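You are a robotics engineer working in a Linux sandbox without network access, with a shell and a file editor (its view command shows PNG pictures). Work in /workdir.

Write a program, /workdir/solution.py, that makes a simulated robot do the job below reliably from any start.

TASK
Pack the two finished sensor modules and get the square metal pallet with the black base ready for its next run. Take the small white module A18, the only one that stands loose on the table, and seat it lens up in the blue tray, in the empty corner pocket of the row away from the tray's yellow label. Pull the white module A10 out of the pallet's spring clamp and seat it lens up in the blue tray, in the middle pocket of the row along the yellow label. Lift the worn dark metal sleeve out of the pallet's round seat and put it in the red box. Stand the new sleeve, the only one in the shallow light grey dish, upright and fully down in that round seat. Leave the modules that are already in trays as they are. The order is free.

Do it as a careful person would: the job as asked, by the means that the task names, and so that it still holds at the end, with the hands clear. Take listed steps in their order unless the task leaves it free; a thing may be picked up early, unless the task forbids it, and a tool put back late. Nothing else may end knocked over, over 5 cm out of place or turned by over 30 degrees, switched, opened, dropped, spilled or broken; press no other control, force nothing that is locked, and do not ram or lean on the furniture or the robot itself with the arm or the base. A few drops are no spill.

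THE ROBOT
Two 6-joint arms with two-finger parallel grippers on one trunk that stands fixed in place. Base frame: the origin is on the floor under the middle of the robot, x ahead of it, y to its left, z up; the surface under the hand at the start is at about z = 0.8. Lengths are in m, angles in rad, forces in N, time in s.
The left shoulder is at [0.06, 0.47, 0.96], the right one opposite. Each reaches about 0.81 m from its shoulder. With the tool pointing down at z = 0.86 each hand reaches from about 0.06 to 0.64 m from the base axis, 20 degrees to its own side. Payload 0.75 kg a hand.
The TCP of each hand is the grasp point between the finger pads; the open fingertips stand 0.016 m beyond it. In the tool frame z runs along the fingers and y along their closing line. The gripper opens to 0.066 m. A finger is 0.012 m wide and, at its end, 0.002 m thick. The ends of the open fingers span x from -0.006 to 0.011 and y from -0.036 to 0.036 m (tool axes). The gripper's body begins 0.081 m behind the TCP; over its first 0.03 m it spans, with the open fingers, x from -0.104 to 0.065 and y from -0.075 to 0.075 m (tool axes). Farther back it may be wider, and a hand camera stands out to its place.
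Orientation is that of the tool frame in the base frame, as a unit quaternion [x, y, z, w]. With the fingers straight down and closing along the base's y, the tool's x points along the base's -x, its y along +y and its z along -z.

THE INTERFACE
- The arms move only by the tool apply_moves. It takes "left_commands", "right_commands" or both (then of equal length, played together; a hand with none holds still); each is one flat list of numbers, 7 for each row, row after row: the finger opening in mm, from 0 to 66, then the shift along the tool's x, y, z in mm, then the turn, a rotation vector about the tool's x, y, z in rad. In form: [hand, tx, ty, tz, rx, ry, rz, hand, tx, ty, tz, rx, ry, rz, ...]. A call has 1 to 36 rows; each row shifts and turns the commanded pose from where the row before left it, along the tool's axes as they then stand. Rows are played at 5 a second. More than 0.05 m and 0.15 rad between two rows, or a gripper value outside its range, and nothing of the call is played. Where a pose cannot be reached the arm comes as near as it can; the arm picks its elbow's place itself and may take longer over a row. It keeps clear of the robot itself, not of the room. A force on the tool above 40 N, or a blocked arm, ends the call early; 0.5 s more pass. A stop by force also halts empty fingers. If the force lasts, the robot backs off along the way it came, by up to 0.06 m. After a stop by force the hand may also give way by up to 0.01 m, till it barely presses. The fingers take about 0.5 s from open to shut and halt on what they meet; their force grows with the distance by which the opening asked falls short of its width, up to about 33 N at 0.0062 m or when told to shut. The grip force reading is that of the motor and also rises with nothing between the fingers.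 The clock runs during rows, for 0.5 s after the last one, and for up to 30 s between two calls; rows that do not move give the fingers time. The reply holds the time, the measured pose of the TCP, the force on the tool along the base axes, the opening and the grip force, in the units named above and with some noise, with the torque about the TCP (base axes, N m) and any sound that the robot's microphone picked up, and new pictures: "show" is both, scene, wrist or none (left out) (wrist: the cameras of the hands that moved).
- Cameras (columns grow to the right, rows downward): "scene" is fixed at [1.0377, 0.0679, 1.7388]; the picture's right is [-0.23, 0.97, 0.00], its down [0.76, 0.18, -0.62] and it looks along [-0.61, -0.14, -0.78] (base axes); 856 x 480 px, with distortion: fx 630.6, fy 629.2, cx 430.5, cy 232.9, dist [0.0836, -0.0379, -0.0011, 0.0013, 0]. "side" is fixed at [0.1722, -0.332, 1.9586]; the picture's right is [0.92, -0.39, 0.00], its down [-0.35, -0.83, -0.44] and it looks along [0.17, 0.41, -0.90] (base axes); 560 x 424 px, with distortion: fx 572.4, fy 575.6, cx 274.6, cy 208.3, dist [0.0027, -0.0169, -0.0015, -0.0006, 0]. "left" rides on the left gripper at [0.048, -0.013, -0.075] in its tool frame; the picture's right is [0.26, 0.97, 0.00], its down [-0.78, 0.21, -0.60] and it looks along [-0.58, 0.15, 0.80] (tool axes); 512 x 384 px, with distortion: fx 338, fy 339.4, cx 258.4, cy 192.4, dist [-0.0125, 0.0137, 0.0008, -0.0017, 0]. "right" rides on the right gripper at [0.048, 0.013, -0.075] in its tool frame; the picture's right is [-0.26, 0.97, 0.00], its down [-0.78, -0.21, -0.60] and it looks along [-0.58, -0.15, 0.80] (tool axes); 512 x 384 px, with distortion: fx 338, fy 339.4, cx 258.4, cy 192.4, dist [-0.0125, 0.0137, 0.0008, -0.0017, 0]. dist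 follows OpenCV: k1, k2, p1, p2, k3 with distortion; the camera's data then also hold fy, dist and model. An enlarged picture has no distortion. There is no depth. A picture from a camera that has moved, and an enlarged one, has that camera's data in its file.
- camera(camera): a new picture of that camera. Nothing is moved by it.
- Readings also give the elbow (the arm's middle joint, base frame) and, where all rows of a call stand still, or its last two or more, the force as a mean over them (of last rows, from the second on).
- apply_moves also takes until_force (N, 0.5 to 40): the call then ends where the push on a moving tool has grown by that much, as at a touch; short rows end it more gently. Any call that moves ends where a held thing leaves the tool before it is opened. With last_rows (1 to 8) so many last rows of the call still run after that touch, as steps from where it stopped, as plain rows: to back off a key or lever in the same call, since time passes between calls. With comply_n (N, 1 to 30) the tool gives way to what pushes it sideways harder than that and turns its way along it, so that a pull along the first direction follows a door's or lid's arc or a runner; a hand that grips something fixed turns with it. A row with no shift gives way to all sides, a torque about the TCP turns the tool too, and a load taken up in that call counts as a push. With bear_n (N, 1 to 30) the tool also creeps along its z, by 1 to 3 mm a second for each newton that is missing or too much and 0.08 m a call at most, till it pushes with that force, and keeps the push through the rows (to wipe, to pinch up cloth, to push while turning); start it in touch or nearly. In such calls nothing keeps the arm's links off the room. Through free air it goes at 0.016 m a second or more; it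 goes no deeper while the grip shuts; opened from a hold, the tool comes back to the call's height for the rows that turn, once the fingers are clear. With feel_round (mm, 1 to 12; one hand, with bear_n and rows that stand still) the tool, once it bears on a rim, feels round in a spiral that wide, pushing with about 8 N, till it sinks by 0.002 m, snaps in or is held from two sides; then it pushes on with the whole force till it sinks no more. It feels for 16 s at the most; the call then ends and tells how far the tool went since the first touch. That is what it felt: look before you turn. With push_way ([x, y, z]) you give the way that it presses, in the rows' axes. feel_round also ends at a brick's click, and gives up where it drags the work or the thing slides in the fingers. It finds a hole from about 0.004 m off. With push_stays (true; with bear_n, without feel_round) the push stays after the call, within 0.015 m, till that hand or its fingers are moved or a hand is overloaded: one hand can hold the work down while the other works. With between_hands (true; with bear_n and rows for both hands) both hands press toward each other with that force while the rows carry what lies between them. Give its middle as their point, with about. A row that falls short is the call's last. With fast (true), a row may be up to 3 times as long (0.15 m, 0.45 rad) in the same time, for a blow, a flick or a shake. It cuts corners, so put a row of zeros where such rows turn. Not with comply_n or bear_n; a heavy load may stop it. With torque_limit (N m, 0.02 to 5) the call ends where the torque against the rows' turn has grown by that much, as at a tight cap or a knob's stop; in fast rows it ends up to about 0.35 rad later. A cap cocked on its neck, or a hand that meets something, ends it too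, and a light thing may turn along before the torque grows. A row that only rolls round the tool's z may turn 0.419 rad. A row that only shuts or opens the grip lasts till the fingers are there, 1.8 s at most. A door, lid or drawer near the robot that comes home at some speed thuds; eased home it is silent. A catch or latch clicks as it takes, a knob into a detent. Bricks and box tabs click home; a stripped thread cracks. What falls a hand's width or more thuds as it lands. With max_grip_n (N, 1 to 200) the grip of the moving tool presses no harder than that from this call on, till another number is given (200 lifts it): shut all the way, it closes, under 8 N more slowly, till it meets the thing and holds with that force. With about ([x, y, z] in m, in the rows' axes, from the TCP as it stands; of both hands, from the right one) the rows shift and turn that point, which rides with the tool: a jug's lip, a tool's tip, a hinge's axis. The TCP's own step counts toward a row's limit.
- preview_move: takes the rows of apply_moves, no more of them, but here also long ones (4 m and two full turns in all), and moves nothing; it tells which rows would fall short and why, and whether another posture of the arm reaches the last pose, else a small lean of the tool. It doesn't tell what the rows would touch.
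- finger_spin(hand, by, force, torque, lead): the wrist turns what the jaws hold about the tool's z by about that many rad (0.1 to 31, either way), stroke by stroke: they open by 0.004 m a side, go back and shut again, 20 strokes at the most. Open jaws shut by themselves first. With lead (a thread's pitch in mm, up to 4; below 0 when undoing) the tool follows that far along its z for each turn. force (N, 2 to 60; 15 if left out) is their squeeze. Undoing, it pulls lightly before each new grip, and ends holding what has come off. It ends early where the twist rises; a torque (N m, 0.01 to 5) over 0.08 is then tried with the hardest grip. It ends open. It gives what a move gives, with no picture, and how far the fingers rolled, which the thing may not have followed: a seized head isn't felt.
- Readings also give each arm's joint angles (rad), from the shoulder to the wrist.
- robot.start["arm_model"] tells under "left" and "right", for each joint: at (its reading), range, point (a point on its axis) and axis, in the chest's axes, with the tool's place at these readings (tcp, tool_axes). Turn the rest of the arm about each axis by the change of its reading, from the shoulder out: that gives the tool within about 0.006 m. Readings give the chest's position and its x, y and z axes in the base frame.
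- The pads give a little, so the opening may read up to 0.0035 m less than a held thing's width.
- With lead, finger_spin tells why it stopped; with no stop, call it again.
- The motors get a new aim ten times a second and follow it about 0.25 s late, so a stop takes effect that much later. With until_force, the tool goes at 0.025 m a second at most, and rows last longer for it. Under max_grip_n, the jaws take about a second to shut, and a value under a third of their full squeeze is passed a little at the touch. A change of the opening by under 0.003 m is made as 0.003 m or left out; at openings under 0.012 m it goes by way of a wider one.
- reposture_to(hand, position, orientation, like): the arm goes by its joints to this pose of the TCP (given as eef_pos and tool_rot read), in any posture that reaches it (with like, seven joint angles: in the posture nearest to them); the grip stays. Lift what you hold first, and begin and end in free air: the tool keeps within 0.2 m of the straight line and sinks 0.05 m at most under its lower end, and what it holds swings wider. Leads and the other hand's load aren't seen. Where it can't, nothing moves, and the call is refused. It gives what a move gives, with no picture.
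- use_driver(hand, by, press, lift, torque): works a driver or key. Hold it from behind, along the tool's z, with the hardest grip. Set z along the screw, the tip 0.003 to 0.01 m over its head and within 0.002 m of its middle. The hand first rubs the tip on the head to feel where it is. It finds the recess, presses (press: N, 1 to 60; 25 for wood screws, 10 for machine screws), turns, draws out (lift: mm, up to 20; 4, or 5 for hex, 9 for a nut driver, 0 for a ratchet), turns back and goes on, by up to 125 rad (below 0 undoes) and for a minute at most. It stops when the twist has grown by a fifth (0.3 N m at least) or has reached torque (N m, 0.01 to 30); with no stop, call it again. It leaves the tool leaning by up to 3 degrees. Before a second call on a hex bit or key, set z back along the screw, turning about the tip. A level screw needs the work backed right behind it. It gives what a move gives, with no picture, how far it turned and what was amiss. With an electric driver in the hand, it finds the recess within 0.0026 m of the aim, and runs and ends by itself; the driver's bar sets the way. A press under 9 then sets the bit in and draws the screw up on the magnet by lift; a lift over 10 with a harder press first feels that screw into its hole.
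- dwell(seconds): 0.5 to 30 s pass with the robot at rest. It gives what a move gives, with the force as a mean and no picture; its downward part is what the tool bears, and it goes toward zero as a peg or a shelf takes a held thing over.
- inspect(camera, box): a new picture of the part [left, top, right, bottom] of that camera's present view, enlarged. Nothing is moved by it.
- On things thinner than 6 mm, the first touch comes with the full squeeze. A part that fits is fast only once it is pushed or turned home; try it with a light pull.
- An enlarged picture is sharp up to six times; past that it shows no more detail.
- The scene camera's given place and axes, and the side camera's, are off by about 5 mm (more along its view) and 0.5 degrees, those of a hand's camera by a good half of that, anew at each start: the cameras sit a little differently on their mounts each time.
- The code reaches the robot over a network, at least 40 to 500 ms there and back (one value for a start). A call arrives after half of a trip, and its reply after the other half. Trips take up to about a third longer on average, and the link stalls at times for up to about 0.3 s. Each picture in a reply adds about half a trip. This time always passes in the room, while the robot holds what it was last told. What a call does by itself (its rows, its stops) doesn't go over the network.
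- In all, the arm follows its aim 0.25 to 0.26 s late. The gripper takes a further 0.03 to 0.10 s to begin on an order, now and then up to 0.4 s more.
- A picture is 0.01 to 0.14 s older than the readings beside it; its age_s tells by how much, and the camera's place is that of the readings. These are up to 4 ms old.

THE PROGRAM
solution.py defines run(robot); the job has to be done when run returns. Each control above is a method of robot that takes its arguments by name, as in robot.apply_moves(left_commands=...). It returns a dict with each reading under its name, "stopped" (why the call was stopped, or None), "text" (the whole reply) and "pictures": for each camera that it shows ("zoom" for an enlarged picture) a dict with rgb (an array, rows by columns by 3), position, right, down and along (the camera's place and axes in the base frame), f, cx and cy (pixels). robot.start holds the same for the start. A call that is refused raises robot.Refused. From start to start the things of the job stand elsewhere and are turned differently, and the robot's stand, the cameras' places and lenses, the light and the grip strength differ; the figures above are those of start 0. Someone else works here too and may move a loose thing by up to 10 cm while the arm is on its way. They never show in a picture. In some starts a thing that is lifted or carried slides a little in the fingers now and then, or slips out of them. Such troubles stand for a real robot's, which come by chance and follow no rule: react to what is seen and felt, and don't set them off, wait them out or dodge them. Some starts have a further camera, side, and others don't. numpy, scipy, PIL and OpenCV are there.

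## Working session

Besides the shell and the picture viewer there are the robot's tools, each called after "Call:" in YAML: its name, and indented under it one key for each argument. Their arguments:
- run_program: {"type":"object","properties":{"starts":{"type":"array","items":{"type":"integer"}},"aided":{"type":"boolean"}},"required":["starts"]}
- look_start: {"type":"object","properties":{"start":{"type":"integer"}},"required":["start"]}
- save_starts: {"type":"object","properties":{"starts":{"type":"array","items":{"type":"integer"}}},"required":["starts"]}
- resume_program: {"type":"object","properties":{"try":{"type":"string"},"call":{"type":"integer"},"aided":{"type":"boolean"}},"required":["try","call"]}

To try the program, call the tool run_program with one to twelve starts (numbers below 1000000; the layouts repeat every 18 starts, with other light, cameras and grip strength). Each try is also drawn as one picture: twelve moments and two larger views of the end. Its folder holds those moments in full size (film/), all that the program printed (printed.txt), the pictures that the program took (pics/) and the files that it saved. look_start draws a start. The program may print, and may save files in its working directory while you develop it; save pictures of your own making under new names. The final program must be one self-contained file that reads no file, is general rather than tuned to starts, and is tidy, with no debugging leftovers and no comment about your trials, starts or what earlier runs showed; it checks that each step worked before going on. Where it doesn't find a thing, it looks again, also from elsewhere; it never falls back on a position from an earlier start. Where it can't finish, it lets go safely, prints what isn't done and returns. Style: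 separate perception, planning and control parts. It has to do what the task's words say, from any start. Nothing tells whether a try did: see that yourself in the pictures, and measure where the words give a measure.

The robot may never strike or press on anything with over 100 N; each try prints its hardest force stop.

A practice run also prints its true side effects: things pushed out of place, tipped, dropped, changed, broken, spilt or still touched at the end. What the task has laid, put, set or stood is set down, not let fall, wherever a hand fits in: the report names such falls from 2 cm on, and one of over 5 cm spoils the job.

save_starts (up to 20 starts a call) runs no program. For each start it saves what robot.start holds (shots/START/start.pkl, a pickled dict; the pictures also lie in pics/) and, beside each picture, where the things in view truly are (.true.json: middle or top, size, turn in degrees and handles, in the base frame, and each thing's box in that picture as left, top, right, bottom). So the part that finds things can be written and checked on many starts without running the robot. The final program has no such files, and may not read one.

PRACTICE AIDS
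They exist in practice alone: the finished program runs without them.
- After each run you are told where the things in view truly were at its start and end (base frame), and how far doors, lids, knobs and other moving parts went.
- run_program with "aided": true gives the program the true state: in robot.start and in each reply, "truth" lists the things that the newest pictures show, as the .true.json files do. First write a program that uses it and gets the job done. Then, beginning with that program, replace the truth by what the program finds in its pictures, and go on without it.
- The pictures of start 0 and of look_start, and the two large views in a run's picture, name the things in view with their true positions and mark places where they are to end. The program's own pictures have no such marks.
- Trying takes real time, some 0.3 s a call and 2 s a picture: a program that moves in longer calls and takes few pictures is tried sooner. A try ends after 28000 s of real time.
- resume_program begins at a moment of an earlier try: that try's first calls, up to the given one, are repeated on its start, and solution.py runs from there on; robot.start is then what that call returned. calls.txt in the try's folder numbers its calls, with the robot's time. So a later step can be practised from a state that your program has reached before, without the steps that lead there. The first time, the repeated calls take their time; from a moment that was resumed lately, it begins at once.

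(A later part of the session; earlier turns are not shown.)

```bash
cd /workdir; sed -n 278,356p src/p4_perception.py; cat src/p6_planning.py
```

```text
            total = np.zeros((2 * rows + 1, 2 * columns + 1), np.float32)
            for (u, v), sector, tone in zip(np.round(outline.pixels).astype(int) + pad, sectors, outline.tones):
                part = likeness_map(sector, tuple(tone))[max(v - rows, 0):v + rows + 1,
                                                         max(u - columns, 0):u + columns + 1]
                if part.shape == total.shape:
                    total += part
            peaks = np.argwhere(total >= cv2.dilate(total, np.ones((9, 9))))
            for i, j in peaks[np.argsort(-total[tuple(peaks.T)])[:count]]:
                found.append((total[i, j] / max(len(outline), 40),
                              shifted(T, ((i - rows) * cell, (j - columns) * cell, 0))))
    best = []
    for score, T in sorted(found, key=lambda pair: -pair[0]):
        near = [other for other in best if np.linalg.norm(other[:3, 3] - T[:3, 3]) < 0.6 * kind.radius]
        if len(near) < 3 and all(np.linalg.norm(difference(other, T)[3:]) > 25 * DEG for other in near):
            best.append(T)
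        if len(best) == count:
            break
    return best


def search(view, kind, xs, ys, stances=(np.eye(4),), count=8):
    """Fits of a thing anywhere within an area, the best first."""
    flips = np.arange(0, kind.period, kind.sought.period) if kind.period else [0]
    starts = [T @ standing(0, 0, flip, 0) for stance in stances
              for T in sweep(view, kind.sought, stance, xs, ys, count) for flip in flips]
    fits = [refine(view, kind.shape, Fit(T, resting(T, 0.01, 6 * DEG, 0.004, 0.5 * DEG)), reach=2.5) for T in starts]
    return sorted(fits, key=lambda fit: -fit.evidence)


def has_colours(view, shape, T):
    return all(np.percentile(sample(view.tones, view.project(apply(T, points))[0]) @ hue, 65) > 0.3
               for points, hue in shape.patches)


def bare_table(view):
    """Mask of the pixels that show the table and nothing on it."""
    gx, gy = view.slopes(1.0)
    smooth = ~cv2.dilate(np.uint8((gx * gx + gy * gy).sum(axis=2) > 0.17 ** 2), np.ones((3, 3))).astype(bool)
    tones = cv2.GaussianBlur(view.tones, (0, 0), 1.5)
    grid = np.stack(np.meshgrid(np.arange(0.3, 0.7, 0.01), np.arange(-0.4, 0.5, 0.01), TABLE), axis=-1)
    pixels, depth = view.project(grid.reshape(-1, 3))
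    u, v = pixels[view.inside(pixels)].astype(int).T
    if smooth[v, u].sum() < 50:
        return np.zeros(smooth.shape, np.uint8)
    change = tones - np.median(tones[v, u][smooth[v, u]], axis=0)
    level = change.mean(axis=2)
    smooth &= (level > -0.6) & (np.linalg.norm(change - level[..., None], axis=2) < 0.13)
    _, labels, stats, _ = cv2.connectedComponentsWithStats(np.uint8(smooth), connectivity=4)
    wide = stats[:, cv2.CC_STAT_AREA] * (np.median(depth) / view.focal[0]) ** 2 > 0.07 ** 2
    bare = cv2.dilate(np.uint8(wide[labels] & smooth), np.ones((5, 5)))
    return cv2.morphologyEx(bare, cv2.MORPH_CLOSE, np.ones((5, 5)))


def covered(view, solids):
    """Mask of the pixels that these bodies cover."""
    mask = np.zeros(view.rgb.shape[:2], np.uint8)
    for solid in solids:
        pixels, depth = view.project(solid.corners)
        if depth.min() > 0.005:
            cv2.fillConvexPoly(mask, cv2.convexHull(np.round(pixels).astype(np.int32)), 1)
    return mask


def bare_around(view, bare, places):
    """For each place, the share of a ring round it that shows bare table, of what no screen hides."""
    angles = np.arange(24) * math.pi / 12
    ring = np.asarray(places)[:, None, :2] + 0.036 * np.c_[np.cos(angles), np.sin(angles)]
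    pixels, _ = view.project(np.dstack([ring, np.full(ring.shape[:2], TABLE)]))
    open_ = view.inside(pixels) & (sample(np.float32(covered(view, view.screens)), pixels)[..., 0] < 0.5)
    return (sample(np.float32(bare), pixels)[..., 0] * open_).sum(axis=1) / (open_.sum(axis=1) + 3)


def dark_spots(view, xs, ys):
    """Places and strengths of small dark things, such as a lens or a sleeve, that no screen explains."""
    cell = 1.5 * MM
    flat, real = overhead(view, xs, ys, TABLE + 0.014, cell)
    level = cv2.GaussianBlur(flat.tones.mean(axis=2), (0, 0), 1.8)
    depth = cv2.morphologyEx(level, cv2.MORPH_BLACKHAT, np.ones((17, 17)))
    depth *= real * (1 - covered(flat, view.screens))


# ======================================================================== planning

class Trouble(Exception):
    """A step did not come out as it should."""


class Lost(Trouble):
    """A thing is not where it was."""

    def __init__(self, name):
        super().__init__(f"{name} is not where it was")
        self.name = name


class Place:
    """Where a thing is to stand: a pose on a host, or on the table, with a rim of some height round it."""

    def __init__(self, host, stance, rim=0.0, leeway=5 * MM):
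        self.host, self.stance, self.rim, self.leeway = host, stance, rim, leeway

    def pose(self, world):
        return world[self.host] @ self.stance if self.host else self.stance

    def holds(self, world, name):
        """Whether a thing stands here, upright and fully down."""
        T = inverse(self.pose(world)) @ world[name]
        return (np.linalg.norm(T[:2, 3]) < self.leeway + 1.5 * MM and abs(T[2, 3]) < 2 * MM
                and angle_between(T[:3, 2], EZ) < 4 * DEG)

    def turned(self, angle):
        return Place(self.host, self.stance @ standing(0, 0, angle, 0), self.rim, self.leeway)


class Aim:
    """Where to aim within a rim, given the offsets at which a thing did not go in."""

    def __init__(self, leeway, sight):
        line = np.linspace(-4 * MM, 4 * MM, 21)
        self.leeway, self.errors = leeway, np.array(list(itertools.product(line, line)))
        along = self.errors @ unit(sight[:2])
        self.odds = np.exp(-0.5 * (((self.errors ** 2).sum(axis=1) - 0.7 * along ** 2) / (0.7 * MM) ** 2))

    def _fits(self, offsets):
        excess = np.linalg.norm(offsets[..., None, :] + self.errors, axis=-1) - self.leeway
        return 1 / (1 + np.exp(excess / (0.2 * MM)))

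    def best(self):
        return np.append(self.errors[(self._fits(self.errors) @ self.odds).argmax()], 0)

    def failed(self, offset):
        self.odds *= 1.02 - self._fits(offset[:2])


class Grasp:
    """An arm, the pose of its tool in a thing's frame, and the thing's width between the fingers."""

    def __init__(self, side, T, width, cost=0.0):
        self.side, self.pose, self.width, self.cost = side, T, width, cost


def grasps_of(kind):
    """The ways to take a thing with the fingertips: a module by its body or, at need, by its lens tube."""
    if kind is MODULE:
        ways = [(turn, (0, 0, 5.7), 34 if turn % 180 else 22, 0) for turn in range(0, 360, 90)]
        ways += [(end + 12 + askew, (LENS, 0, 19), 9.6, 3 + (askew / 20) ** 2)
                 for end in (0, 180) for askew in range(-36, 37, 12)]
    else:
        ways = [(0, (0, 0, 10), 14.6, 0)]
    grasps = []
    for side, (turn, lowest, width, cost), tilt in itertools.product(SIDES, ways, np.arange(-50, 51, 5) * DEG):
        R = rot(turn * DEG * EZ) @ rot(tilt * EY) @ POINTING_DOWN
        tip = (lowest + 5 * abs(math.sin(tilt)) * EZ) * MM
        grasps.append(Grasp(side, pose(tip - R @ TIP, R), width * MM, cost))
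    return grasps


def backed(T, distance):
    return T @ pose(-distance * EZ)


def surface_points(solids, spacing):
    points = []
    for solid in solids:
        for corners in solid.corners[ConvexHull(solid.corners).simplices]:
            n = math.ceil(1.5 * np.linalg.norm(corners - np.roll(corners, 1, axis=0), axis=1).max() / spacing)
            points.append(np.array([(i, j, n - i - j) for i in range(n + 1) for j in range(n + 1 - i)]) @ corners / n)
    points = np.vstack(points)
    spaced = points[np.unique(np.round(points / spacing), axis=0, return_index=True)[1]]
    return np.vstack([spaced] + [solid.corners for solid in solids])


FINGER_POINTS = np.vstack([surface_points(finger_solids(0)[:1], 4 * MM), surface_points(finger_solids(0)[1:2], 9 * MM)])
PALM_POINTS = {side: surface_points(palm_solids(side), 14 * MM) for side in SIDES}


class Room:
    """Tells how freely one arm stands among the things."""

    def __init__(self, world, side, opening, solids, but=None, caution=1.0):
        self.world, self.side, self.solids = world, side, [PLATFORM] + solids
        self.bounds = np.array([(solid.corners.min(axis=0), solid.corners.max(axis=0)) for solid in self.solids])
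        finger = FINGER_POINTS + opening / 2 * EY
        self.points = np.vstack([finger, finger * (1, -1, 1), PALM_POINTS[side]])
        hand = world.hands[side]
        if hand.held and hand.held != but:
            self.points = np.vstack([self.points, apply(hand.hold, world.kinds[hand.held].corners)])
        self.depths = np.maximum(TIP[2] - self.points[:, 2], 0)
        self.margins = np.r_[0.4 * MM + caution * 0.05 * self.depths, np.full(8, 0.06)]
        self.at_tips = np.r_[self.depths < 12 * MM, np.zeros(8, bool)]

    def slack(self, q):
        """Spare room at the fingertips and at the rest of the arm, and the room above unknown things."""
        _, fore, tool = self.world.frames(self.side, q)
        points = np.vstack([apply(tool, self.points), apply(fore, np.linspace(0, FOREARM, 8)[:, None] * EZ)])
        heights = points[:, 2] - TABLE
        distances = heights.copy()
        near = ((self.bounds[:, 0] < points.max(axis=0) + 0.1) & (self.bounds[:, 1] > points.min(axis=0) - 0.1)).all(axis=1)
        for index in np.flatnonzero(near):
            close = points[:, 2] - self.margins < self.bounds[index, 1, 2] + 0.04
            distances[close] = np.minimum(distances[close], self.solids[index].distance(points[close]))
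        distances -= self.margins
        unknown = self.world.clutter.at(self.world.clutter.heights, points)
        return (distances[self.at_tips].min(), distances[~self.at_tips].min(),
                np.where(unknown > 0, heights - unknown, 1).min())

    def crowding(self, q, wanted):
        """From 0, with the wanted room all round, to 1 where the arm is about to touch something."""
        tips, rest, above = self.slack(q)
        return max(0, 1 - min(tips, rest) / wanted, min(0.7, 0.6 - above / 0.025))


def in_reach(q):
    return within_limits(q, 0.08) & (q[..., 2] > STRAIGHT_ELBOW + 0.36)


def strain(q):
    """What it costs to stand with the elbow nearly straight or the wrist far turned."""
    stretch = np.maximum(0.8 + STRAIGHT_ELBOW - q[..., 2], 0)
    twisted, rolled = np.abs(q[..., 3]), np.abs(q[..., 5])
    return ((stretch / 0.18) ** 2 + 0.5 * np.maximum(twisted - 0.5, 0)
            + 0.02 * rolled ** 2 + (np.maximum(rolled - 2.6, 0) / 0.2) ** 2)


def between(corners, step):
    """Joint angles along straight stretches between the corners, at most `step` apart."""
    return np.vstack([corners[0]] + [np.linspace(a, b, math.ceil(np.abs(b - a).max() / step + 1e-9) + 1)[1:]
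                                     for a, b in zip(corners, corners[1:])])


class Planner:
    """Chooses grasps, places to put a thing down on the way, viewpoints and routes."""

    BACK, LIFT, SPREAD, DETOUR = 0.05, 0.035, 13 * MM, 6.0

    def __init__(self, world):
        self.world = world
        self.random = np.random.default_rng(0)
        self.failures = {side: [] for side in SIDES}

    def failed(self, side, T):
        """Notes that work at this tool pose went wrong, so that others are preferred from now on."""
        self.failures[side].append(T)

    def _awkwardness(self, side, T):
        """What it costs to work at tool poses of any array shape, leaving the things aside."""
        q = self.world.joints_for(side, np.stack([T, backed(T, self.BACK), shifted(T, self.LIFT * EZ)]))
        tilt = np.arccos(np.clip(-T[..., 2, 2], -1, 1))
        sight = unit(TIP - self.world.hands[side].mount[:3, 3])
        grazing = np.arccos(np.clip(-T[..., 2, :3] @ sight, -1, 1))
        cost = ((tilt / (28 * DEG)) ** 2 + (np.maximum(grazing - 45 * DEG, 0) / (25 * DEG)) ** 2 + strain(q).max(axis=0)
                + 0.02 * (q[0, ..., 5] - self.world.hands[side].joints[5]) ** 2)
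        for failure in self.failures[side]:
            D = inverse(failure) @ T
            cost += 2.5 * (np.linalg.norm(D[..., :3, 3], axis=-1) < 0.03) * (np.trace(D, axis1=-2, axis2=-1) > 3.8)
        return np.where(in_reach(q).all(axis=0) & (tilt < 62 * DEG) & (np.abs(T[..., 2, 1]) < 0.3), cost, np.inf)

    def _tightness(self, room, T):
        """What it costs to work at a tool pose for the things that stand round it."""
        poses = np.stack([T, backed(T, 0.4 * self.BACK), backed(T, self.BACK), shifted(T, self.LIFT * EZ)])
        least = np.full(3, np.inf)
        for q in self.world.joints_for(room.side, poses):
            least = np.minimum(least, room.slack(q))
            if least[1] < 0 or least[0] < -1.5 * MM:
                return np.inf
        tips, rest, above = least
        return max(-tips, 0) / MM + 3 * max(1 - rest / (9 * MM), 0) ** 2 + min(max(0.005 - above, 0) / 0.005, 5)

    def _free_spots(self, name):
        """Places on the bare table, well away from the things, among them or between them and the robot."""
        world, clutter = self.world, self.world.clutter
        corners = {other: apply(world[other], world.kinds[other].corners) for other in world.lying_about()}
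        feet = np.vstack([points[points[:, 2] < TABLE + 0.01, :2] for points in corners.values()])
        ground = ConvexHull(np.vstack([feet, feet * (0, 1) + (0.24, 0)]))
        free = cv2.erode(np.uint8(clutter.bare), np.ones((7, 7))).astype(bool)[::3, ::3]
        spots = np.c_[clutter.places[::3, ::3][free], np.full(free.sum(), TABLE + 2 * MM)]
        spots = spots[(spots[:, :2] @ ground.equations[:, :2].T + ground.equations[:, 2]).max(axis=1) < 0]
        for other in set(corners) - {name}:
            for solid in world.kinds[other].hull:
                spots = spots[solid.moved(world[other]).distance(spots) > 0.04]
        places = [Place(None, standing(x, y)) for x, y, _ in thinned(spots, 36)] + [Place("pallet", PALLET_TOP)]
        turns = np.arange(0, 360, 30) * DEG if world.kinds[name].period else [0]
        return [place.turned(turn) for place in places for turn in turns]

    def carriage(self, name, goal):
        """The next grasp for a thing, and where to put it with that: at the goal, or where it can be taken anew."""
        plan = self._carriage(name, goal, 1.0) or self._carriage(name, goal, 0.3)
        if plan is None:
            raise Trouble(f"no way to bring {name} to its place")
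        return plan

    def _carriage(self, name, goal, caution):
        world = self.world
        grasps = grasps_of(world.kinds[name])
        holder = next((hand for hand in world.hands.values() if hand.held == name), None)
        if holder:
            grasps.insert(0, Grasp(holder.side, inverse(holder.hold), holder.opening))
        places = [Place(None, world[name]), goal] + self._free_spots(name)
        if world.kinds[name].period:
            turns = np.array([(0, math.pi * (place is goal)) for place in places])
        else:
            turns = np.tile(np.arange(0, 360, 15) * DEG, (len(places), 1))
        poses = np.array([[place.turned(turn).pose(world) for turn in row] for place, row in zip(places, turns)])
        costs = np.full((len(grasps),) + turns.shape, np.inf)
        for grasp, row in zip(grasps, costs):
            row[:2] = self._awkwardness(grasp.side, poses[:2] @ grasp.pose) + grasp.cost
            if np.isfinite(row).any() or holder and grasp is grasps[0]:
                row[2:] = self._awkwardness(grasp.side, poses[2:] @ grasp.pose) + grasp.cost
        checked = np.zeros(costs.shape, bool)
        if holder:
            costs[1:, 0], costs[0, 0], checked[0, 0] = np.inf, 0, True
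        rooms = {(grasp.side, grasp.width): None for grasp in grasps}
        rooms = {(side, width): Room(world, side, width + self.SPREAD, world.hulls(name), name, caution) for side, width in rooms}
        while True:
            best = costs.min(axis=2)
            there, onward = best[:, :1] + best, best + best[:, 1:2] + self.DETOUR
            onward[:, 1] = 0
            totals = there.min(axis=0) + onward.min(axis=0)
            stop = 1 + totals[1:].argmin()
            if not np.isfinite(totals[stop]):
                return None
            first, second = there[:, stop].argmin(), onward[:, stop].argmin()
            legs = [(first, 0), (first, stop)] + [(second, stop), (second, 1)] * int(stop > 1)
            legs = [(g, p, costs[g, p].argmin()) for g, p in legs]
            if all(checked[leg] for leg in legs):
                break
            for g, p, t in legs:
                if not checked[g, p, t]:
                    costs[g, p, t] += self._tightness(rooms[grasps[g].side, grasps[g].width], poses[p, t] @ grasps[g].pose)
                    checked[g, p, t] = True
        grasp, taken, put = grasps[first], turns[legs[0][1:]], turns[legs[1][1:]]
        return Grasp(grasp.side, standing(0, 0, taken, 0) @ grasp.pose, grasp.width), places[stop].turned(put - taken)

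    def room(self, side):
        world = self.world
        return Room(world, side, world.hands[side].opening, world.hulls() + world.arm_solids(SIDES[side == "left"]))

    def roomiest(self, side, poses, costs, wanted):
        """The joints for the cheapest of these tool poses, counting in how crowded they are."""
        room, best = self.room(side), (np.inf, None)
        joints = self.world.joints_for(side, np.array(poses))
        costs = costs + strain(joints)
        for index in np.argsort(costs):
            if costs[index] < best[0] and in_reach(joints[index]):
                crowding = room.crowding(joints[index], wanted)
                if crowding < 1 and costs[index] + 5 * crowding < best[0]:
                    best = costs[index] + 5 * crowding, joints[index]
        if best[1] is None:
            raise Trouble(f"no free place for the {side} hand")
        return best[1]

    def standoff(self, side, T):
        """Joints for a pose near T that leaves room for what is not yet known and keeps the work in view."""
        shifts = np.array(list(itertools.product(*[np.arange(-3, 4) * 0.012] * 2, (0, 0.012, 0.03))))
        costs = np.linalg.norm(shifts, axis=1) / 0.02 + np.maximum(-shifts @ T[:3, 0], 0) / 0.008
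        return self.roomiest(side, [shifted(T, shift) for shift in shifts], costs, 0.022)

    def viewpoint(self, side, point, distance):
        """Joints at which the hand's camera has a free view of a point."""
        hand = self.world.hands[side]
        sight = hand.mount[:3, :3] @ unit([0, -0.2, 1])
        outward = unit((point - SHOULDER[side]) * (1, 1, 0))
        solids = self.room(side).solids
        poses, costs = [], []
        for yaw, tilt, scale in itertools.product(np.arange(12) * 30 * DEG, np.arange(4) * 15 * DEG, (1, 1.3, 1.7)):
            R = rot(tilt * np.cross(outward, EZ)) @ rot(yaw * EZ) @ POINTING_DOWN
            eye = point - scale * distance * R @ sight
            if not any(solid.hides(eye, point[None] + 0.03 * EZ, 0)[0] for solid in solids):
                poses.append(pose(eye - R @ hand.mount[:3, 3], R))
                travel = np.abs(self.world.joints_for(side, poses[-1]) - hand.joints).max()
                costs.append((angle_between(R @ sight, -EZ) / (35 * DEG)) ** 2 + 3 * (scale - 1) + 0.3 * travel)
        if not poses:
            raise Trouble("no free view")
        return self.roomiest(side, poses, costs, 0.04)

    def _detours(self, side, start, end):
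        def aside(share, up, inward):
            T = self.world.tool(side, start + share * (end - start))
            toward = unit((SHOULDER[side] - T[:3, 3]) * (1, 1, 0))
            return np.clip(self.world.joints_for(side, shifted(T, up * EZ + inward * toward)), LOWEST + 0.1, HIGHEST - 0.1)

        yield [start, end]
        for up, inward in itertools.product((0.015, 0.035, 0.06, 0.1, 0.16), (0, 0.04, 0.1, 0.18)):
            for shares in ((0.5,), (0,), (1,), (0, 1), (0.2, 0.8)):
                yield [start] + [aside(share, up, inward) for share in shares] + [end]

    def _scatter(self, start, end):
        for _ in range(150):
            sway = self.random.normal(size=(2, 6)) * (0.3, 0.3, 0.4, 0.15, 0.3, 0.3) * self.random.uniform(0.2, 1)
            yield [start, *np.clip(np.array([start, end]) + sway, LOWEST + 0.1, HIGHEST - 0.1), end]

    def route(self, side, end):
        """Corners, as joint angles, of a short way to the end that keeps clear of everything."""
        room, start = self.room(side), self.world.hands[side].joints
        ends = [room.crowding(q, 0.025) for q in (start, end)]

        def length(corners):
            tips = self.world.tool(side, between(corners, 0.3))[:, :3, 3]
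            return np.linalg.norm(np.diff(tips, axis=0), axis=1).sum() + 0.02 * np.abs(np.diff(corners, axis=0)).sum()

        best = (np.inf, None)
        for candidates in (self._detours(side, start, end), self._scatter(start, end)):
            for cost, corners in sorted(((length(corners), corners) for corners in candidates), key=lambda pair: pair[0]):
                if cost >= best[0]:
                    break
                path = between(corners, 0.04)
                for q in path[self.random.permutation(len(path))]:
                    crowding = room.crowding(q, 0.025)
                    allowed = max(0.85, *(at - 2 * np.abs(q - near).max() + 0.05 for at, near in zip(ends, (start, end))))
                    cost += np.inf if crowding > allowed else 0.12 * crowding ** 2
                    if cost >= best[0]:
                        break
                else:
                    best = cost, corners
            if best[1] is not None:
                return best[1]
        raise Trouble(f"no free way for the {side} arm")
```

```bash
cd /workdir; cat src/p7_control.py src/p8_job.py
```

```text
# ======================================================================== control

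class Play:
    """Learns how far short of their commands the soft joints of an arm come to rest.

    A Kalman filter over: the error of the commanded pose as it is kept track of (6), the sag of each
    joint (6), its friction against the way it went (6), and how the shoulder's two grow with the reach.
    """

    def __init__(self, side):
        self.side = side
        self.state = np.r_[np.zeros(6), (0, -5, -1, 0, 0, 0), (1.5, 17, 6, 1.5, 2.5, 2), -20, 25] * 1e-3
        self.covariance = np.diag(np.r_[np.zeros(6), (1, 6, 4, 1.5, 3, 1.5), (0.7, 4, 2, 0.7, 1, 1), 25, 20] * 1e-3) ** 2

    def lose_track(self, q, shift, turn):
        A = adjoint(forward(self.side, q))
        self.covariance[:6], self.covariance[:, :6] = 0, 0
        self.covariance[:6, :6] = A @ spread(shift, turn) @ A.T

    def _terms(self, q, ways):
        reach = np.linalg.norm((apply(forward(self.side, q), -HAND * EZ) - SHOULDER[self.side])[:2])
        return np.c_[np.eye(6), np.diag(ways), np.outer(np.eye(6)[1], (reach - 0.4) * np.array([1, ways[1]]))]

    def command_for(self, q, ways):
        return q + self._terms(q, ways) @ self.state[6:]

    def learn(self, q, miss, ways, travel):
        """Takes in how far the joints missed; gives the correction of the commanded pose."""
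        drift = (0.15 + min(travel, 1)) * np.array([0.5, 2.5, 1.5, 0.5, 1, 0.5]) * 1e-3
        self.covariance += np.diag(np.r_[np.zeros(6), drift, drift, 0, 0] ** 2)
        to_joints = np.linalg.inv(jacobian(self.side, q))
        H = np.c_[-to_joints @ adjoint(inverse(forward(self.side, q))), self._terms(q, ways)]
        noise = to_joints @ spread(0.4 * MM, 0.003) @ to_joints.T
        moving = np.array([0.7, 2, 1.5, 1, 1, 1]) * 1e-3 * (1 + 3 * min(travel, 0.7))
        noise += np.diag(np.where(ways, moving, self.state[12:18] + 0.002) ** 2)
        gain = self.covariance @ H.T @ np.linalg.inv(H @ self.covariance @ H.T + noise)
        self.covariance -= gain @ H @ self.covariance
        self.state += gain @ miss
        self.state[12:18] = np.maximum(self.state[12:18], 0)
        correction, self.state[:6] = twist(self.state[:6]), 0
        return correction


class Arm:
    """Drives one arm to wanted joint readings."""

    WIDEST, MOST_ROWS = 0.066, 36

    def __init__(self, robot, world, side):
        self.robot, self.world, self.side, self.hand = robot, world, side, world.hands[side]
        self.command, self.opening = self.hand.joints.copy(), self.WIDEST
        self.play = Play(side)
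        self.play.lose_track(self.command, 8 * MM, 0.025)

    def _rows(self, commands):
        """Rows that lead through these joint commands, each with the command that it ends on."""
        rows, last = [], self.command
        for command in commands:
            whole = difference(forward(self.side, last), forward(self.side, command))
            count = 1 + int(max(np.linalg.norm(whole[:3]) / 0.045, np.linalg.norm(whole[3:]) / 0.135))
            stops = np.linspace(last, command, count + 1)
            poses = forward(self.side, stops)
            for A, B, stop in zip(poses, poses[1:], stops[1:]):
                step = difference(A, B)
                rows.append(([self.opening / MM, *(step[:3] / MM), *step[3:]], stop))
            last = command
        return rows

    def _play(self, commands, show):
        rows = self._rows(commands)
        while rows:
            batch, rows = rows[:self.MOST_ROWS], rows[self.MOST_ROWS:]
            numbers = [float(number) for row, _ in batch for number in row]
            try:
                reply = self.robot.apply_moves(**{self.side + "_commands": numbers},
                                               show="wrist" if show and not rows else "none")
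            except self.robot.Refused as refusal:
                raise Trouble(f"a move was refused ({refusal})") from refusal
            self.world.take_reading(reply)
            self.command = batch[-1][1]
            if reply["stopped"] or "out of reach" in reply["text"]:
                self.command = self.hand.joints.copy()
                self.play.lose_track(self.command, 5 * MM, 0.015)
                raise Trouble(f"the {self.side} arm did not get there ({reply['stopped'] or 'out of reach'})")
        return self.world.view(self.side, reply["pictures"][self.side]) if show else None

    def follow(self, path, show=True, free=True):
        """Goes through the joint readings of the path, a row for each; gives the hand's view at the end."""
        start = last = self.hand.joints
        commands, ways = [], np.zeros(6)
        for q in path:
            moved = np.abs(q - last) > 0.0008
            ways, last = np.where(moved, np.sign(q - last), ways), np.where(moved, q, last)
            commands.append(self.play.command_for(last, ways))
        view = self._play(commands + commands[-1:] * 5 + [self.play.command_for(last, 0.3 * ways)], show)
        if free:
            correction = self.play.learn(last, last - self.hand.joints, ways, np.abs(last - start).max())
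            self.command = joints_for(self.side, correction @ forward(self.side, self.command))
        return view

    def glide(self, *poses, pace=10 * MM, show=True, free=True):
        """Takes the tool along straight lines to where it truly is at these poses."""
        path = []
        for start, end in zip((self.world.tool(self.side),) + poses, poses):
            step = difference(start, end)
            count = 1 + int(max(np.linalg.norm(step[:3]) / pace, np.linalg.norm(step[3:]) / 0.06))
            shares = np.sin(np.arange(1, count + 1) / count * math.pi / 2)
            path += [start @ twist(share * step) for share in shares] + [end] * 2 * (end is not poses[-1])
        path = self.world.joints_for(self.side, np.array(path))
        if not within_limits(path).all():
            raise Trouble(f"the {self.side} arm cannot reach that far")
        return self.follow(path, show, free)

    def travel(self, corners, show=True):
        """Goes by straight stretches of its joints, easing in and out of each."""
        path = []
        for a, b in zip(corners, corners[1:]):
            tips = forward(self.side, np.linspace(a, b, 6))[:, :3, 3]
            length = np.linalg.norm(np.diff(tips, axis=0), axis=1).sum()
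            count = 2 + int(max(length / 0.025, np.linalg.norm(b - a) / 0.09))
            shares = np.arange(1, count + 1) / count
            path.extend(a + np.outer(shares - 0.1 * np.sin(2 * math.pi * shares), b - a))
        return self.follow(path, show)

    def grip(self, opening, show=False):
        self.opening = min(opening, self.WIDEST)
        return self._play([self.command] * 2, show)


class Scout:
    """Takes pictures, and finds the things in them."""

    AREA = (0.2, 0.78), (-0.5, 0.58)
    LARGE = {"pallet": PALLET, "tray": TRAY, "box": BOX, "dish": DISH, "post": POST}

    def __init__(self, robot, world):
        self.robot, self.world = robot, world

    def look(self, camera):
        return self.world.view(camera, self.robot.camera(camera=camera)["pictures"][camera])

    def close_up(self, view, points):
        """An enlarged picture of the part of a view that holds the points; None if it does not hold them."""
        pixels, depth = view.project(points)
        middle = (pixels.min(axis=0) + pixels.max(axis=0)) / 2
        if depth.min() < 0.02 or not view.inside(middle, -10):
            return None
        size = view.size * np.clip(((np.ptp(pixels, axis=0) + 24) / view.size).max(), 1 / 6, 1)
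        corner = np.clip(middle - size / 2, 0, view.size - size)
        reply = self.robot.inspect(camera=view.camera, box=[int(n) for n in (*corner, *(corner + size))])
        return self.world.view(view.camera, reply["pictures"]["zoom"])

    def study(self, view, but=None):
        """Learns from the large things that a view shows well."""
        world = self.world
        shares = {name: world.in_sight(view, name) for name in self.LARGE if name in world and name != but}
        for name in sorted(shares, key=shares.get, reverse=True):
            if shares[name] > 0.35:
                world.unsettle(name, 0.5 * MM, 0.3 * DEG)
                world.observe(view, name, least=World.CLEAR)

    def find_large(self, view, name):
        world, kind = self.world, self.LARGE[name]
        area = [(at - 0.12, at + 0.12) for at in world[name][:2, 3]] if name in world.lost else self.AREA
        world.aim(view)
        for fit in search(view, kind, *area)[:4]:
            if fit.evidence < 0.1 or not has_colours(view, kind.shape, fit.pose):
                continue
            T = standing(*fit.pose[:2, 3], yaw_of(fit.pose))
            close = self.close_up(view, apply(T, kind.sought.corners)) or view
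            _, seen, _ = world.try_pose(close, kind, T, resting(T, 4 * MM, 4 * DEG))
            if seen.evidence > kind.proof:
                world.enter(name, kind, T, resting(T, 0.015, 5 * DEG))
                world.observe(close, name, least=0.1)
                return True
        return False

    def find_small(self, view, name, kind, around, reach, host=None, level=0.0):
        """Looks closely for a module or a sleeve that stands within reach of a point."""
        world = self.world
        corners = around * (1, 1, 0) + np.array(list(itertools.product(*[(-reach - 0.02, reach + 0.02)] * 2,
                                                                       (TABLE + level, TABLE + level + 0.03))))
        close = self.close_up(view, corners)
        if close is None:
            return False
        world.aim(close, but=name)
        spans = [(middle - reach, middle + reach) for middle in around[:2]]
        fits = search(close, kind, *spans, stances=[pose(level * EZ)], count=6)
        if not fits or fits[0].evidence < kind.proof:
            return False
        T = standing(*fits[0].pose[:2, 3], yaw_of(fits[0].pose), TABLE + level)
        world.enter(name, kind, T, resting(T, 0.01, 5 * DEG), host)
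        world.observe(close, name)
        return True

    def find_loose_module(self, view, name, area=AREA):
        self.world.aim(view, but=name)
        spots, strengths = dark_spots(view, *area)
        if not len(spots):
            return False
        bare = bare_around(view, bare_table(view), spots)
        for index in np.argsort(-np.minimum(strengths, 0.6) * bare ** 2)[:10]:
            if bare[index] > 0.4 and self.find_small(view, name, MODULE, np.append(spots[index], 0), 0.018):
                return True
        return False

    def find_in_pockets(self, view):
        """Which of the tray's pockets the view shows filled (True) or empty (False)."""
        world, found = self.world, {}
        close = self.close_up(view, apply(world["tray"], TRAY.corners))
        if close is None or world.observe(close, "tray").evidence < 0.25:
            return found
        for pocket, stance in POCKETS.items():
            world.aim(close, but=pocket)
            poses = [world["tray"] @ stance @ standing(0, 0, turn, 0) for turn in (0, math.pi)]
            fit = max((locate(close, MODULE.shape, Fit(T, resting(T, MM, 2 * DEG))) for T in poses),
                      key=lambda fit: fit.evidence)
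            if fit.share > 0.5 and fit.count > 60:
                found[pocket] = fit.score > 0.25
                if found[pocket]:
                    T = min(poses, key=lambda T: np.linalg.norm(difference(T, fit.pose)))
                    world.enter(pocket, MODULE, T, resting(T, MM, 2 * DEG), "tray")
        return found


# ======================================================================== the job

class Job:
    def __init__(self, robot):
        self.world = World(robot.start)
        self.planner, self.scout = Planner(self.world), Scout(robot, self.world)
        self.arms = {side: Arm(robot, self.world, side) for side in SIDES}
        self.filled = {}

    def rest_joints(self, side):
        inward = -25 * DEG if side == "left" else 25 * DEG
        return joints_for(side, standing(*SHOULDER[side][:2], inward, 0) @ standing(0.22, 0, inward, 1.1)
                          @ pose(rotation=POINTING_DOWN))

    def draw_back(self, side):
        start, rest = self.world.hands[side].joints, self.rest_joints(side)
        self.arms[side].travel([start, np.r_[start[0], rest[1:5], start[5]], rest], show=False)

    def go(self, side, joints, show=True):
        return self.arms[side].travel(self.planner.route(side, joints), show)

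    def park(self, side):
        if np.abs(self.world.hands[side].joints - self.rest_joints(side)).max() > 0.1:
            self.go(side, self.rest_joints(side), show=False)

    def vantages(self, points):
        """Views of the bench: from the cameras as they stand with the free hands parked, then from over the points."""
        world = self.world
        free = [side for side, hand in world.hands.items() if not hand.held]
        for side in free:
            self.park(side)
        for camera in (*world.given, *SIDES):
            yield self.scout.look(camera)
        for point in points:
            for side in sorted(SIDES, key=lambda side: (side not in free, np.linalg.norm(point - SHOULDER[side]))):
                try:
                    self.park(SIDES[side == "left"])
                    view = self.go(side, self.planner.viewpoint(side, point, 0.25))
                except Trouble:
                    continue
                yield view
                break

    def find(self, view, name):
        world, scout = self.world, self.scout
        if name in scout.LARGE:
            return scout.find_large(view, name)
        if name == "new":
            return "dish" in world and scout.find_small(view, "new", NEW_SLEEVE, world["dish"][:3, 3], 0.045, "dish", DISH_FLOOR[2, 3])
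        if name in ("A18", "A10"):
            area = [(at - 0.13, at + 0.13) for at in world[name][:2, 3]] if name in world.lost else scout.AREA
            return scout.find_loose_module(view, name, area)

    def seek(self, name):
        world = self.world
        for view in self.vantages([world[name][:3, 3] * (1, 1, 0) + TABLE * EZ]):
            for other in self.scout.LARGE:
                if other in world and view.camera in world.given:
                    world.observe(view, other, least=0.3)
            if self.find(view, name):
                return
        raise Trouble(f"{name} cannot be found")

    def survey(self):
        world, scout = self.world, self.scout
        for side in SIDES:
            self.draw_back(side)
        views = []
        for view in self.vantages([]):
            if view.camera in SIDES:
                world.calibrate(view)
            scout.study(view)
            for name in scout.LARGE:
                if name not in world:
                    scout.find_large(view, name)
            if "tray" in world and len(self.filled) < len(POCKETS):
                self.filled = {**scout.find_in_pockets(view), **self.filled}
            for name in ("new", "A18"):
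                if name not in world:
                    self.find(view, name)
            views.append(view)
        for name, kind, stance in (("A10", MODULE, CLAMP), ("worn", WORN_SLEEVE, SEAT)):
            world.enter(name, kind, world["pallet"] @ stance, resting(stance, 1.5 * MM, 2 * DEG), "pallet")
        for view in views:
            world.aim(view)
            world.clutter.add(view, world.hulls())

    def check(self, view, name, share=0.0):
        """Learns from a view of the hand's camera, which has to show the thing about where it is believed."""
        world, host = self.world, self.world.hosts[name]
        host_seen = host and world.observe(view, host, least=World.CLEAR).score > World.SEEN
        world.unsettle(name, 0.25 * MM, 0.25 * MM / world.kinds[name].radius)
        if world.in_sight(view, name) < share or world.observe(view, name).score > World.SEEN:
            return
        if not world.observe_widely(view, name):
            raise Lost(name if host_seen or not host else host)

    def check_held(self, view):
        hand = self.world.hands[view.camera]
        if hand.opening < 4 * MM:
            raise Lost(hand.held)
        self.world.observe_held(view)

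    def steer(self, side, wanted, point, check, slop):
        """Moves the tool to a pose that the pictures keep correcting, till a point of it is near enough.

        Where a small correction does not overcome the joints' friction, the tool comes down anew.
        """
        world, run_up = self.world, []
        for attempt in range(7):
            check(self.arms[side].glide(*run_up, wanted()))
            miss = apply(world.tool(side), point) - apply(wanted(), point)
            if np.linalg.norm(miss / slop) < 1 + 0.25 * max(attempt - 1, 0):
                return miss
            run_up = [shifted(wanted(), 0.01 * EZ)] if miss[2] < -2 * MM or attempt % 3 == 2 else []
        raise Trouble(f"the {side} hand does not settle")

    def pick(self, name, grasp):
        world, side = self.world, grasp.side
        arm, hand = self.arms[side], world.hands[side]
        self.park(SIDES[side == "left"])
        arm.grip(grasp.width + Planner.SPREAD)

        def wanted(back):
            return lambda: backed(world[name] @ grasp.pose, back)

        def check(view):
            self.check(view, name)

        view = self.go(side, self.planner.standoff(side, wanted(0.085)() @ pose(6 * MM * EX)))
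        self.scout.study(view, but=world.hosts[name])
        self.check(view, name, share=0.5)
        self.steer(side, wanted(Planner.BACK), TIP, check, 3 * MM)
        self.steer(side, wanted(0.018), TIP, check, 2 * MM)
        self.steer(side, wanted(0), TIP, check, 1.4 * MM)
        view = arm.grip(0, show=True)
        if abs(hand.opening - grasp.width + 1.5 * MM) > 4 * MM:
            raise Trouble(f"the fingers did not close on {name}")
        world.unsettle(name, 1.2 * MM, 12 * DEG)
        if world.observe(view, name).score < World.SEEN:
            raise Trouble(f"{name} does not sit between the fingers as planned")
        world.take_hold(view, name)
        self.check_held(arm.glide(shifted(world.tool(side), Planner.LIFT * EZ), pace=6 * MM, free=False))

    def put(self, side, place):
        world, arm, hand = self.world, self.arms[side], self.world.hands[side]
        name = hand.held

        def wanted(shift):
            return lambda: shifted(place.pose(world), shift) @ inverse(hand.hold)

        def offset():
            return world[name][:3, 3] - place.pose(world)[:3, 3]

        def check(view):
            self.check_held(view)
            if place.host:
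                self.check(view, place.host)
            else:
                self.scout.study(view)

        view = self.go(side, self.planner.standoff(side, wanted((Planner.LIFT + 0.005) * EZ)()))
        self.check_held(view)
        self.scout.study(view, but=place.host)
        check(view)
        self.steer(side, wanted((place.rim + 0.012) * EZ), hand.hold[:3, 3], check, 2.5 * MM)
        aim = Aim(place.leeway, world[name][:3, 3] - view.pose[:3, 3])
        for _ in range(4):
            lateral = aim.best()
            self.steer(side, wanted(lateral + (place.rim + 0.0025) * EZ), hand.hold[:3, 3], check,
                       np.array([0.45 * place.leeway] * 2 + [2 * MM]))
            for depth in (0.5 * MM, 2.5 * MM):
                if offset()[2] > MM:
                    check(arm.glide(wanted(lateral - depth * EZ)(), pace=3 * MM, free=False))
            if offset()[2] < 1.6 * MM:
                break
            aim.failed(offset())
        else:
            raise Trouble(f"{name} does not go down into its place")
        world.let_go(arm.grip(hand.opening + 9 * MM, show=True), place.host, place.pose(world)[2, 3])
        self.check(arm.glide(backed(world.tool(side), Planner.BACK)), name)

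    def recover(self):
        for side, hand in self.world.hands.items():
            arm = self.arms[side]
            if not hand.held and arm.opening == 0:
                arm.grip(hand.opening + 9 * MM)
            if self.world.tool(side)[2, 3] < TABLE + 0.1:
                arm.glide(shifted(self.world.tool(side), 0.04 * EZ) if hand.held else backed(self.world.tool(side), 0.05), show=False)

    def achieve(self, name, goal):
        world = self.world
        for _ in range(8):
            try:
                for lost in list(world.lost):
                    self.seek(lost)
                grasp, place = self.planner.carriage(name, goal)
                if world.hands[grasp.side].held != name:
                    self.pick(name, grasp)
                    grasp, place = self.planner.carriage(name, goal)
                self.put(grasp.side, place)
                if goal.holds(world, name):
                    return True
            except Trouble as trouble:
                print(trouble)
                if "cannot be found" in str(trouble):
                    world.lost.clear()
                    return False
                if isinstance(trouble, Lost):
                    world.lose(trouble.name)
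                else:
                    for side in SIDES:
                        self.planner.failed(side, world.tool(side))
                self.recover()
        return False

    def run(self):
        self.survey()
        corner = next(pocket for pocket in ((1, -1), (1, 1)) if not self.filled.get(pocket, True))
        for name, goal in (("worn", Place("box", BOX_FLOOR, leeway=12 * MM)),
                           ("A10", Place("tray", POCKETS[-1, 0], 4 * MM, 1.5 * MM)),
                           ("A18", Place("tray", POCKETS[corner], 4 * MM, 1.5 * MM)),
                           ("new", Place("pallet", SEAT, 4.2 * MM, 1.3 * MM))):
            if not self.achieve(name, goal):
                print("Not done:", name)
        for side in SIDES:
            self.park(side)


def run(robot):
    Job(robot).run()
```

```bash
cd /workdir; cat dev/hooks.py; cat dev/sm.sh dev/lg.sh dev/ed.py
```

```text
# ---------------------------------------------------------------- dev hooks
import pickle as _pk, traceback as _tb, time as _time, os as _os
np.set_printoptions(precision=1, suppress=True, linewidth=200)
_LOG, _REC, _N, _OBS = [], [], [0], []
_DRAW = _os.environ.get("DRAW")


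def _log(*a):
    _LOG.append(f"[{_N[0]}] " + " ".join(str(x) for x in a))


def _d(A, B):
    d = difference(A, B)
    return np.r_[d[:3] * 1000, d[3:] / DEG]


class _Robot:
    def __init__(s, r):
        s.r, s.start, s.Refused = r, r.start, r.Refused
        _REC.append(("start", {}, s._slim(r.start)))

    def _slim(s, rep):
        rep = dict(rep)
        rep["pictures"] = {k: dict(c, rgb=cv2.imencode(".png", np.asarray(c["rgb"]))[1]) if not _DRAW else None for k, c in rep.get("pictures", {}).items()}
        return rep

    def __getattr__(s, name):
        def call(**kw):
            _N[0] += 1
            rep = getattr(s.r, name)(**kw)
            _REC.append((name, kw, s._slim(rep)))
            _watch(rep)
            extra = [l for l in rep["text"].split("\n") if l and not l.startswith(("time", "left", "right", "chest"))]
            if name == "apply_moves" and extra: _log("TEXT", extra)
            if name == "apply_moves":
                side = "left" if "left_commands" in kw else "right"
                _log("move", side[0], "t=%.0f" % rep["time"], "rows", len(kw[side + "_commands"]) // 7, "open %.1f" % (rep[side + "_opening"] * 1000), "F", np.array(rep[side + "_wrist_force"]))
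            return rep
        return call


def _overlay(view, shape, T, tag):
    if not _DRAW: return
    im = cv2.resize(view.rgb[..., ::-1].copy(), None, fx=2, fy=2, interpolation=cv2.INTER_CUBIC)
    o = Outline(view, shape, T)
    if len(o):
        for p, k in zip(o.pixels, o.matches(1.0)[1]):
            cv2.circle(im, tuple(np.round(((p + .5) * 2 - .5) * 8).astype(int)), 8, (0, 255, 0) if k > 0.4 else (0, 0, 255), -1, cv2.LINE_AA, 3)
    cv2.imwrite(f"{_DRAW}/{_N[0]:03d}_{tag}.jpg", im)


def _wrap(cls, name):
    def deco(f):
        old = getattr(cls, name)
        setattr(cls, name, lambda *a, **k: f(old, *a, **k))
    return deco


@_wrap(World, "observe")
def _(old, w, view, name, **k):
    rel = inverse(view.pose) @ w[name]
    fit = old(w, view, name, **k)
    _OBS.append((_N[0], name, view.camera, view.pose.copy(), inverse(view.pose) @ w[name], fit.score, [s.planes.astype(np.float32) for s in view.screens] if fit.count and not isinstance(name, tuple) else None))
    if fit.count:
        _log("  obs", view.camera[:2], name, "sc %.2f n %d sh %.2f" % (fit.score, fit.count, fit.share), "inn", _d(rel, inverse(view.pose) @ w[name]))
        _overlay(view, w.kinds[name].shape, w[name], str(name))
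    return fit


@_wrap(World, "take_hold")
def _(old, w, view, name):
    old(w, view, name)
    h = w.hands[view.camera]
    _log("HOLD", name, "n", len(h.sight.rows), "mid", apply(h.hold, (0, 0, 0.01)) * 1000, "axis", h.hold[:3, 2] / DEG)
    _overlay(view, h.sight, w[name], "hold")


@_wrap(World, "observe_held")
def _(old, w, view):
    h = w.hands[view.camera]
    H, n = h.hold, len(_FITS)
    fit = old(w, view)
    still, slid = _FITS[-2:]
    T = w.tool(h.side) @ H
    _log("  held", h.held, "still %.2f slid %.2f" % (still.evidence, slid.evidence), _d(T, slid.pose), "SLID" if h.hold is not H else "", _truth(h.held))
    _overlay(view, h.sight, w[h.held], "held")
    return fit


@_wrap(World, "let_go")
def _(old, w, view, *a):
    name = w.hands[view.camera].held
    T = w[name]
    old(w, view, *a)
    _log("  LETGO", name, "settled %.2f askew %.2f" % tuple(f.evidence for f in _FITS[-2:]), _d(T, _FITS[-2].pose), _d(T, _FITS[-1].pose), _truth(name))
    _overlay(view, w.hands[view.camera].sight, w[name], "letgo")


_FITS, _locate = [], locate


def locate(*a):
    _FITS[:] = _FITS[-3:] + [_locate(*a)]
    return _FITS[-1]


_IDX = {"A18": (0, 1), "A10": (2, 3), "worn": (4, 5), "new": (6, 7)}
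_LAST = {}


def _truth(name):
    t = _REC[-1][2].get("truth")
    if not t or len(t) < 8 or t[7]["name"] != "round pallet seat": return ""
    a, b = (t[i] for i in _IDX[name])
    return "true %s tilt %s" % (np.round((np.array(a["centre"]) - b.get("top", b.get("centre"))) * 1000).astype(int), a["tilt"])


def _watch(rep):
    t = rep.get("truth")
    if not t or len(t) < 8 or t[7]["name"] != "round pallet seat": return
    for i, n in enumerate(("A18", "pk18", "A10", "pk10", "worn", "box", "new", "seat")):
        p = np.array(t[i].get("centre", t[i].get("top")))
        held = any(rep.get(s + "_gripper_force", 0) > 5 and np.linalg.norm(p - rep[s + "_eef_pos"]) < 0.06 for s in SIDES)
        if "left_opening" not in rep: held = _LAST.get(n, (0, 0))[1]
        if n in _LAST and not held and np.linalg.norm(p - _LAST[n][0]) > 0.0025:
            _log("TRUTH", n, "was held" if _LAST[n][1] else "moved", np.round(_LAST[n][0] * 1000).astype(int), np.round(p * 1000).astype(int), "tilt", t[i].get("tilt"), "yaw", t[i]["yaw"])
        _LAST[n] = p, held


@_wrap(World, "try_pose")
def _(old, w, view, kind, T, cov, ties=None):
    r = old(w, view, kind, T, cov, ties)
    if ties is None: _log("  try", view.camera[:2], (T[:2, 3] * 1000), "sc %.2f n %d sh %.2f" % (r[1].score, r[1].count, r[1].share))
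    return r


@_wrap(World, "calibrate")
def _(old, w, view):
    m = w.hands[view.camera].mount
    fit = old(w, view)
    _log("  cal", view.camera, "%.2f" % fit.score, _d(m, w.hands[view.camera].mount))
    return fit


@_wrap(Arm, "follow")
def _(old, a, path, *x, **k):
    q0 = a.hand.joints.copy()
    r = old(a, path, *x, **k)
    _log("  bend %.2f dq" % (path[-1][2] - STRAIGHT_ELBOW), np.round((path[-1] - q0) * 1000).astype(int), "miss", (path[-1] - a.hand.joints) * 1000, "mm", (forward(a.side, a.hand.joints) - forward(a.side, path[-1]))[:3, 3] * 1000)
    return r


@_wrap(Planner, "carriage")
def _(old, p, name, goal):
    _pk.dump((p.world.belief.values, {s: (h.joints, h.opening, h.mount, h.held, h.hold) for s, h in p.world.hands.items()}, list(p.world.kinds), p.world.hosts, p.world.clutter.__dict__), open(f"{_DRAW or '.'}/plan{_N[0]:03d}.pkl", "wb"))
    g, pl = old(p, name, goal)
    _log("PLAN", name, g.side, "w %.0f tilt %.0f" % (g.width * 1000, math.degrees(math.asin(g.pose[2, 0]))), "to", pl.host, pl.pose(p.world)[:3, 3] * 1000, "yaw %.0f" % (yaw_of(pl.pose(p.world)) / DEG))
    return g, pl


@_wrap(Job, "steer")
def _(old, j, *a, **k):
    n = _N[0]
    r = old(j, *a, **k)
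    _log("STEER", _N[0] - n, "miss", r * 1000)
    return r


@_wrap(Job, "put")
def _(old, j, side, place):
    name = j.world.hands[side].held
    r = old(j, side, place)
    _log("PUT", name, _d(place.pose(j.world), j.world[name]), _truth(name), "play", j.arms[side].play.state[6:] * 1000, "err", j.world.belief[side][:6] / DEG, j.world.belief[side][6:] * 1000)
    return r


@_wrap(Job, "survey")
def _(old, j):
    old(j)
    _log("SURVEY", {n: (*np.round(j.world[n][:2, 3] * 1000).astype(int).tolist(), round(yaw_of(j.world[n]) / DEG)) for n in j.world.kinds}, j.filled)


_search = search


def search(view, kind, *a, **k):
    r = _search(view, kind, *a, **k)
    _log("  search", view.camera, "r%.0f" % (kind.radius * 1000), [("%.2f" % f.evidence, *np.round(f.pose[:2, 3] * 1000).astype(int).tolist()) for f in r[:3]])
    return r


_run, _print = run, print


def print(*a):
    _log("PRINT", *a)
    _print(*a)


def run(robot):
    t0 = _time.process_time()
    try:
        _run(_Robot(robot))
    except BaseException:
        _log(_tb.format_exc())
        _print(_tb.format_exc()[-600:])
    finally:
        _log("cpu %.0f" % (_time.process_time() - t0))
        open(f"{_DRAW}/log.txt" if _DRAW else "log.txt", "w").write("\n".join(_LOG) + "\n")
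        if not _DRAW: _pk.dump(_REC, open("rec.pkl", "wb"))
        _pk.dump(_OBS, open(f"{_DRAW}/obs.pkl" if _DRAW else "obs.pkl", "wb"))
#!/bin/sh
# dev/sm.sh RUN [pattern]: summary of all starts of a run
for d in /workdir/runs/$1_start*; do echo "== ${d##*/} $(tail -1 $d/log.txt)"; grep -E "${2:-TRUTH|SLID|PRINT|TEXT|Error|Trouble}" $d/log.txt | sed -E 's/ +/ /g; s/\[ /[/g; s/ \]/]/g; s/-0\.( |\])/0\1/g; s/\.( |\])/\1/g' | cut -c1-${3:-130} | uniq -f1 | head -${4:-14}; done
#!/bin/sh
# dev/lg.sh RUN from to [pattern]
awk -v a=$2 -v b=$3 '/^\[/{n=substr($1,2)+0; if(n>=a&&n<=b)print}' /workdir/runs/$1/log.txt | grep -E "${4:-.}" | sed -E 's/ +/ /g; s/\[ /[/g; s/ \]/]/g; s/-0\.( |\])/0\1/g; s/\.( |\])/\1/g' | cut -c1-230
def sub(f,a,b,n=1):
    f='/workdir/src/'+f if not f.startswith(('/','dev')) else f
    s=open(f).read(); assert s.count(a)>=1,(f,a); assert n==0 or s.count(a)==1,('many',f,a); open(f,'w').write(s.replace(a,b))
def span(f,a,b,new):
    "replace from the start of a up to (not including) b; b None = to the end"
    f='/workdir/src/'+f if not f.startswith(('/','dev')) else f
    s=open(f).read(); i=s.index(a); j=len(s) if b is None else s.index(b,i+1); open(f,'w').write(s[:i]+new+s[j:])
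```

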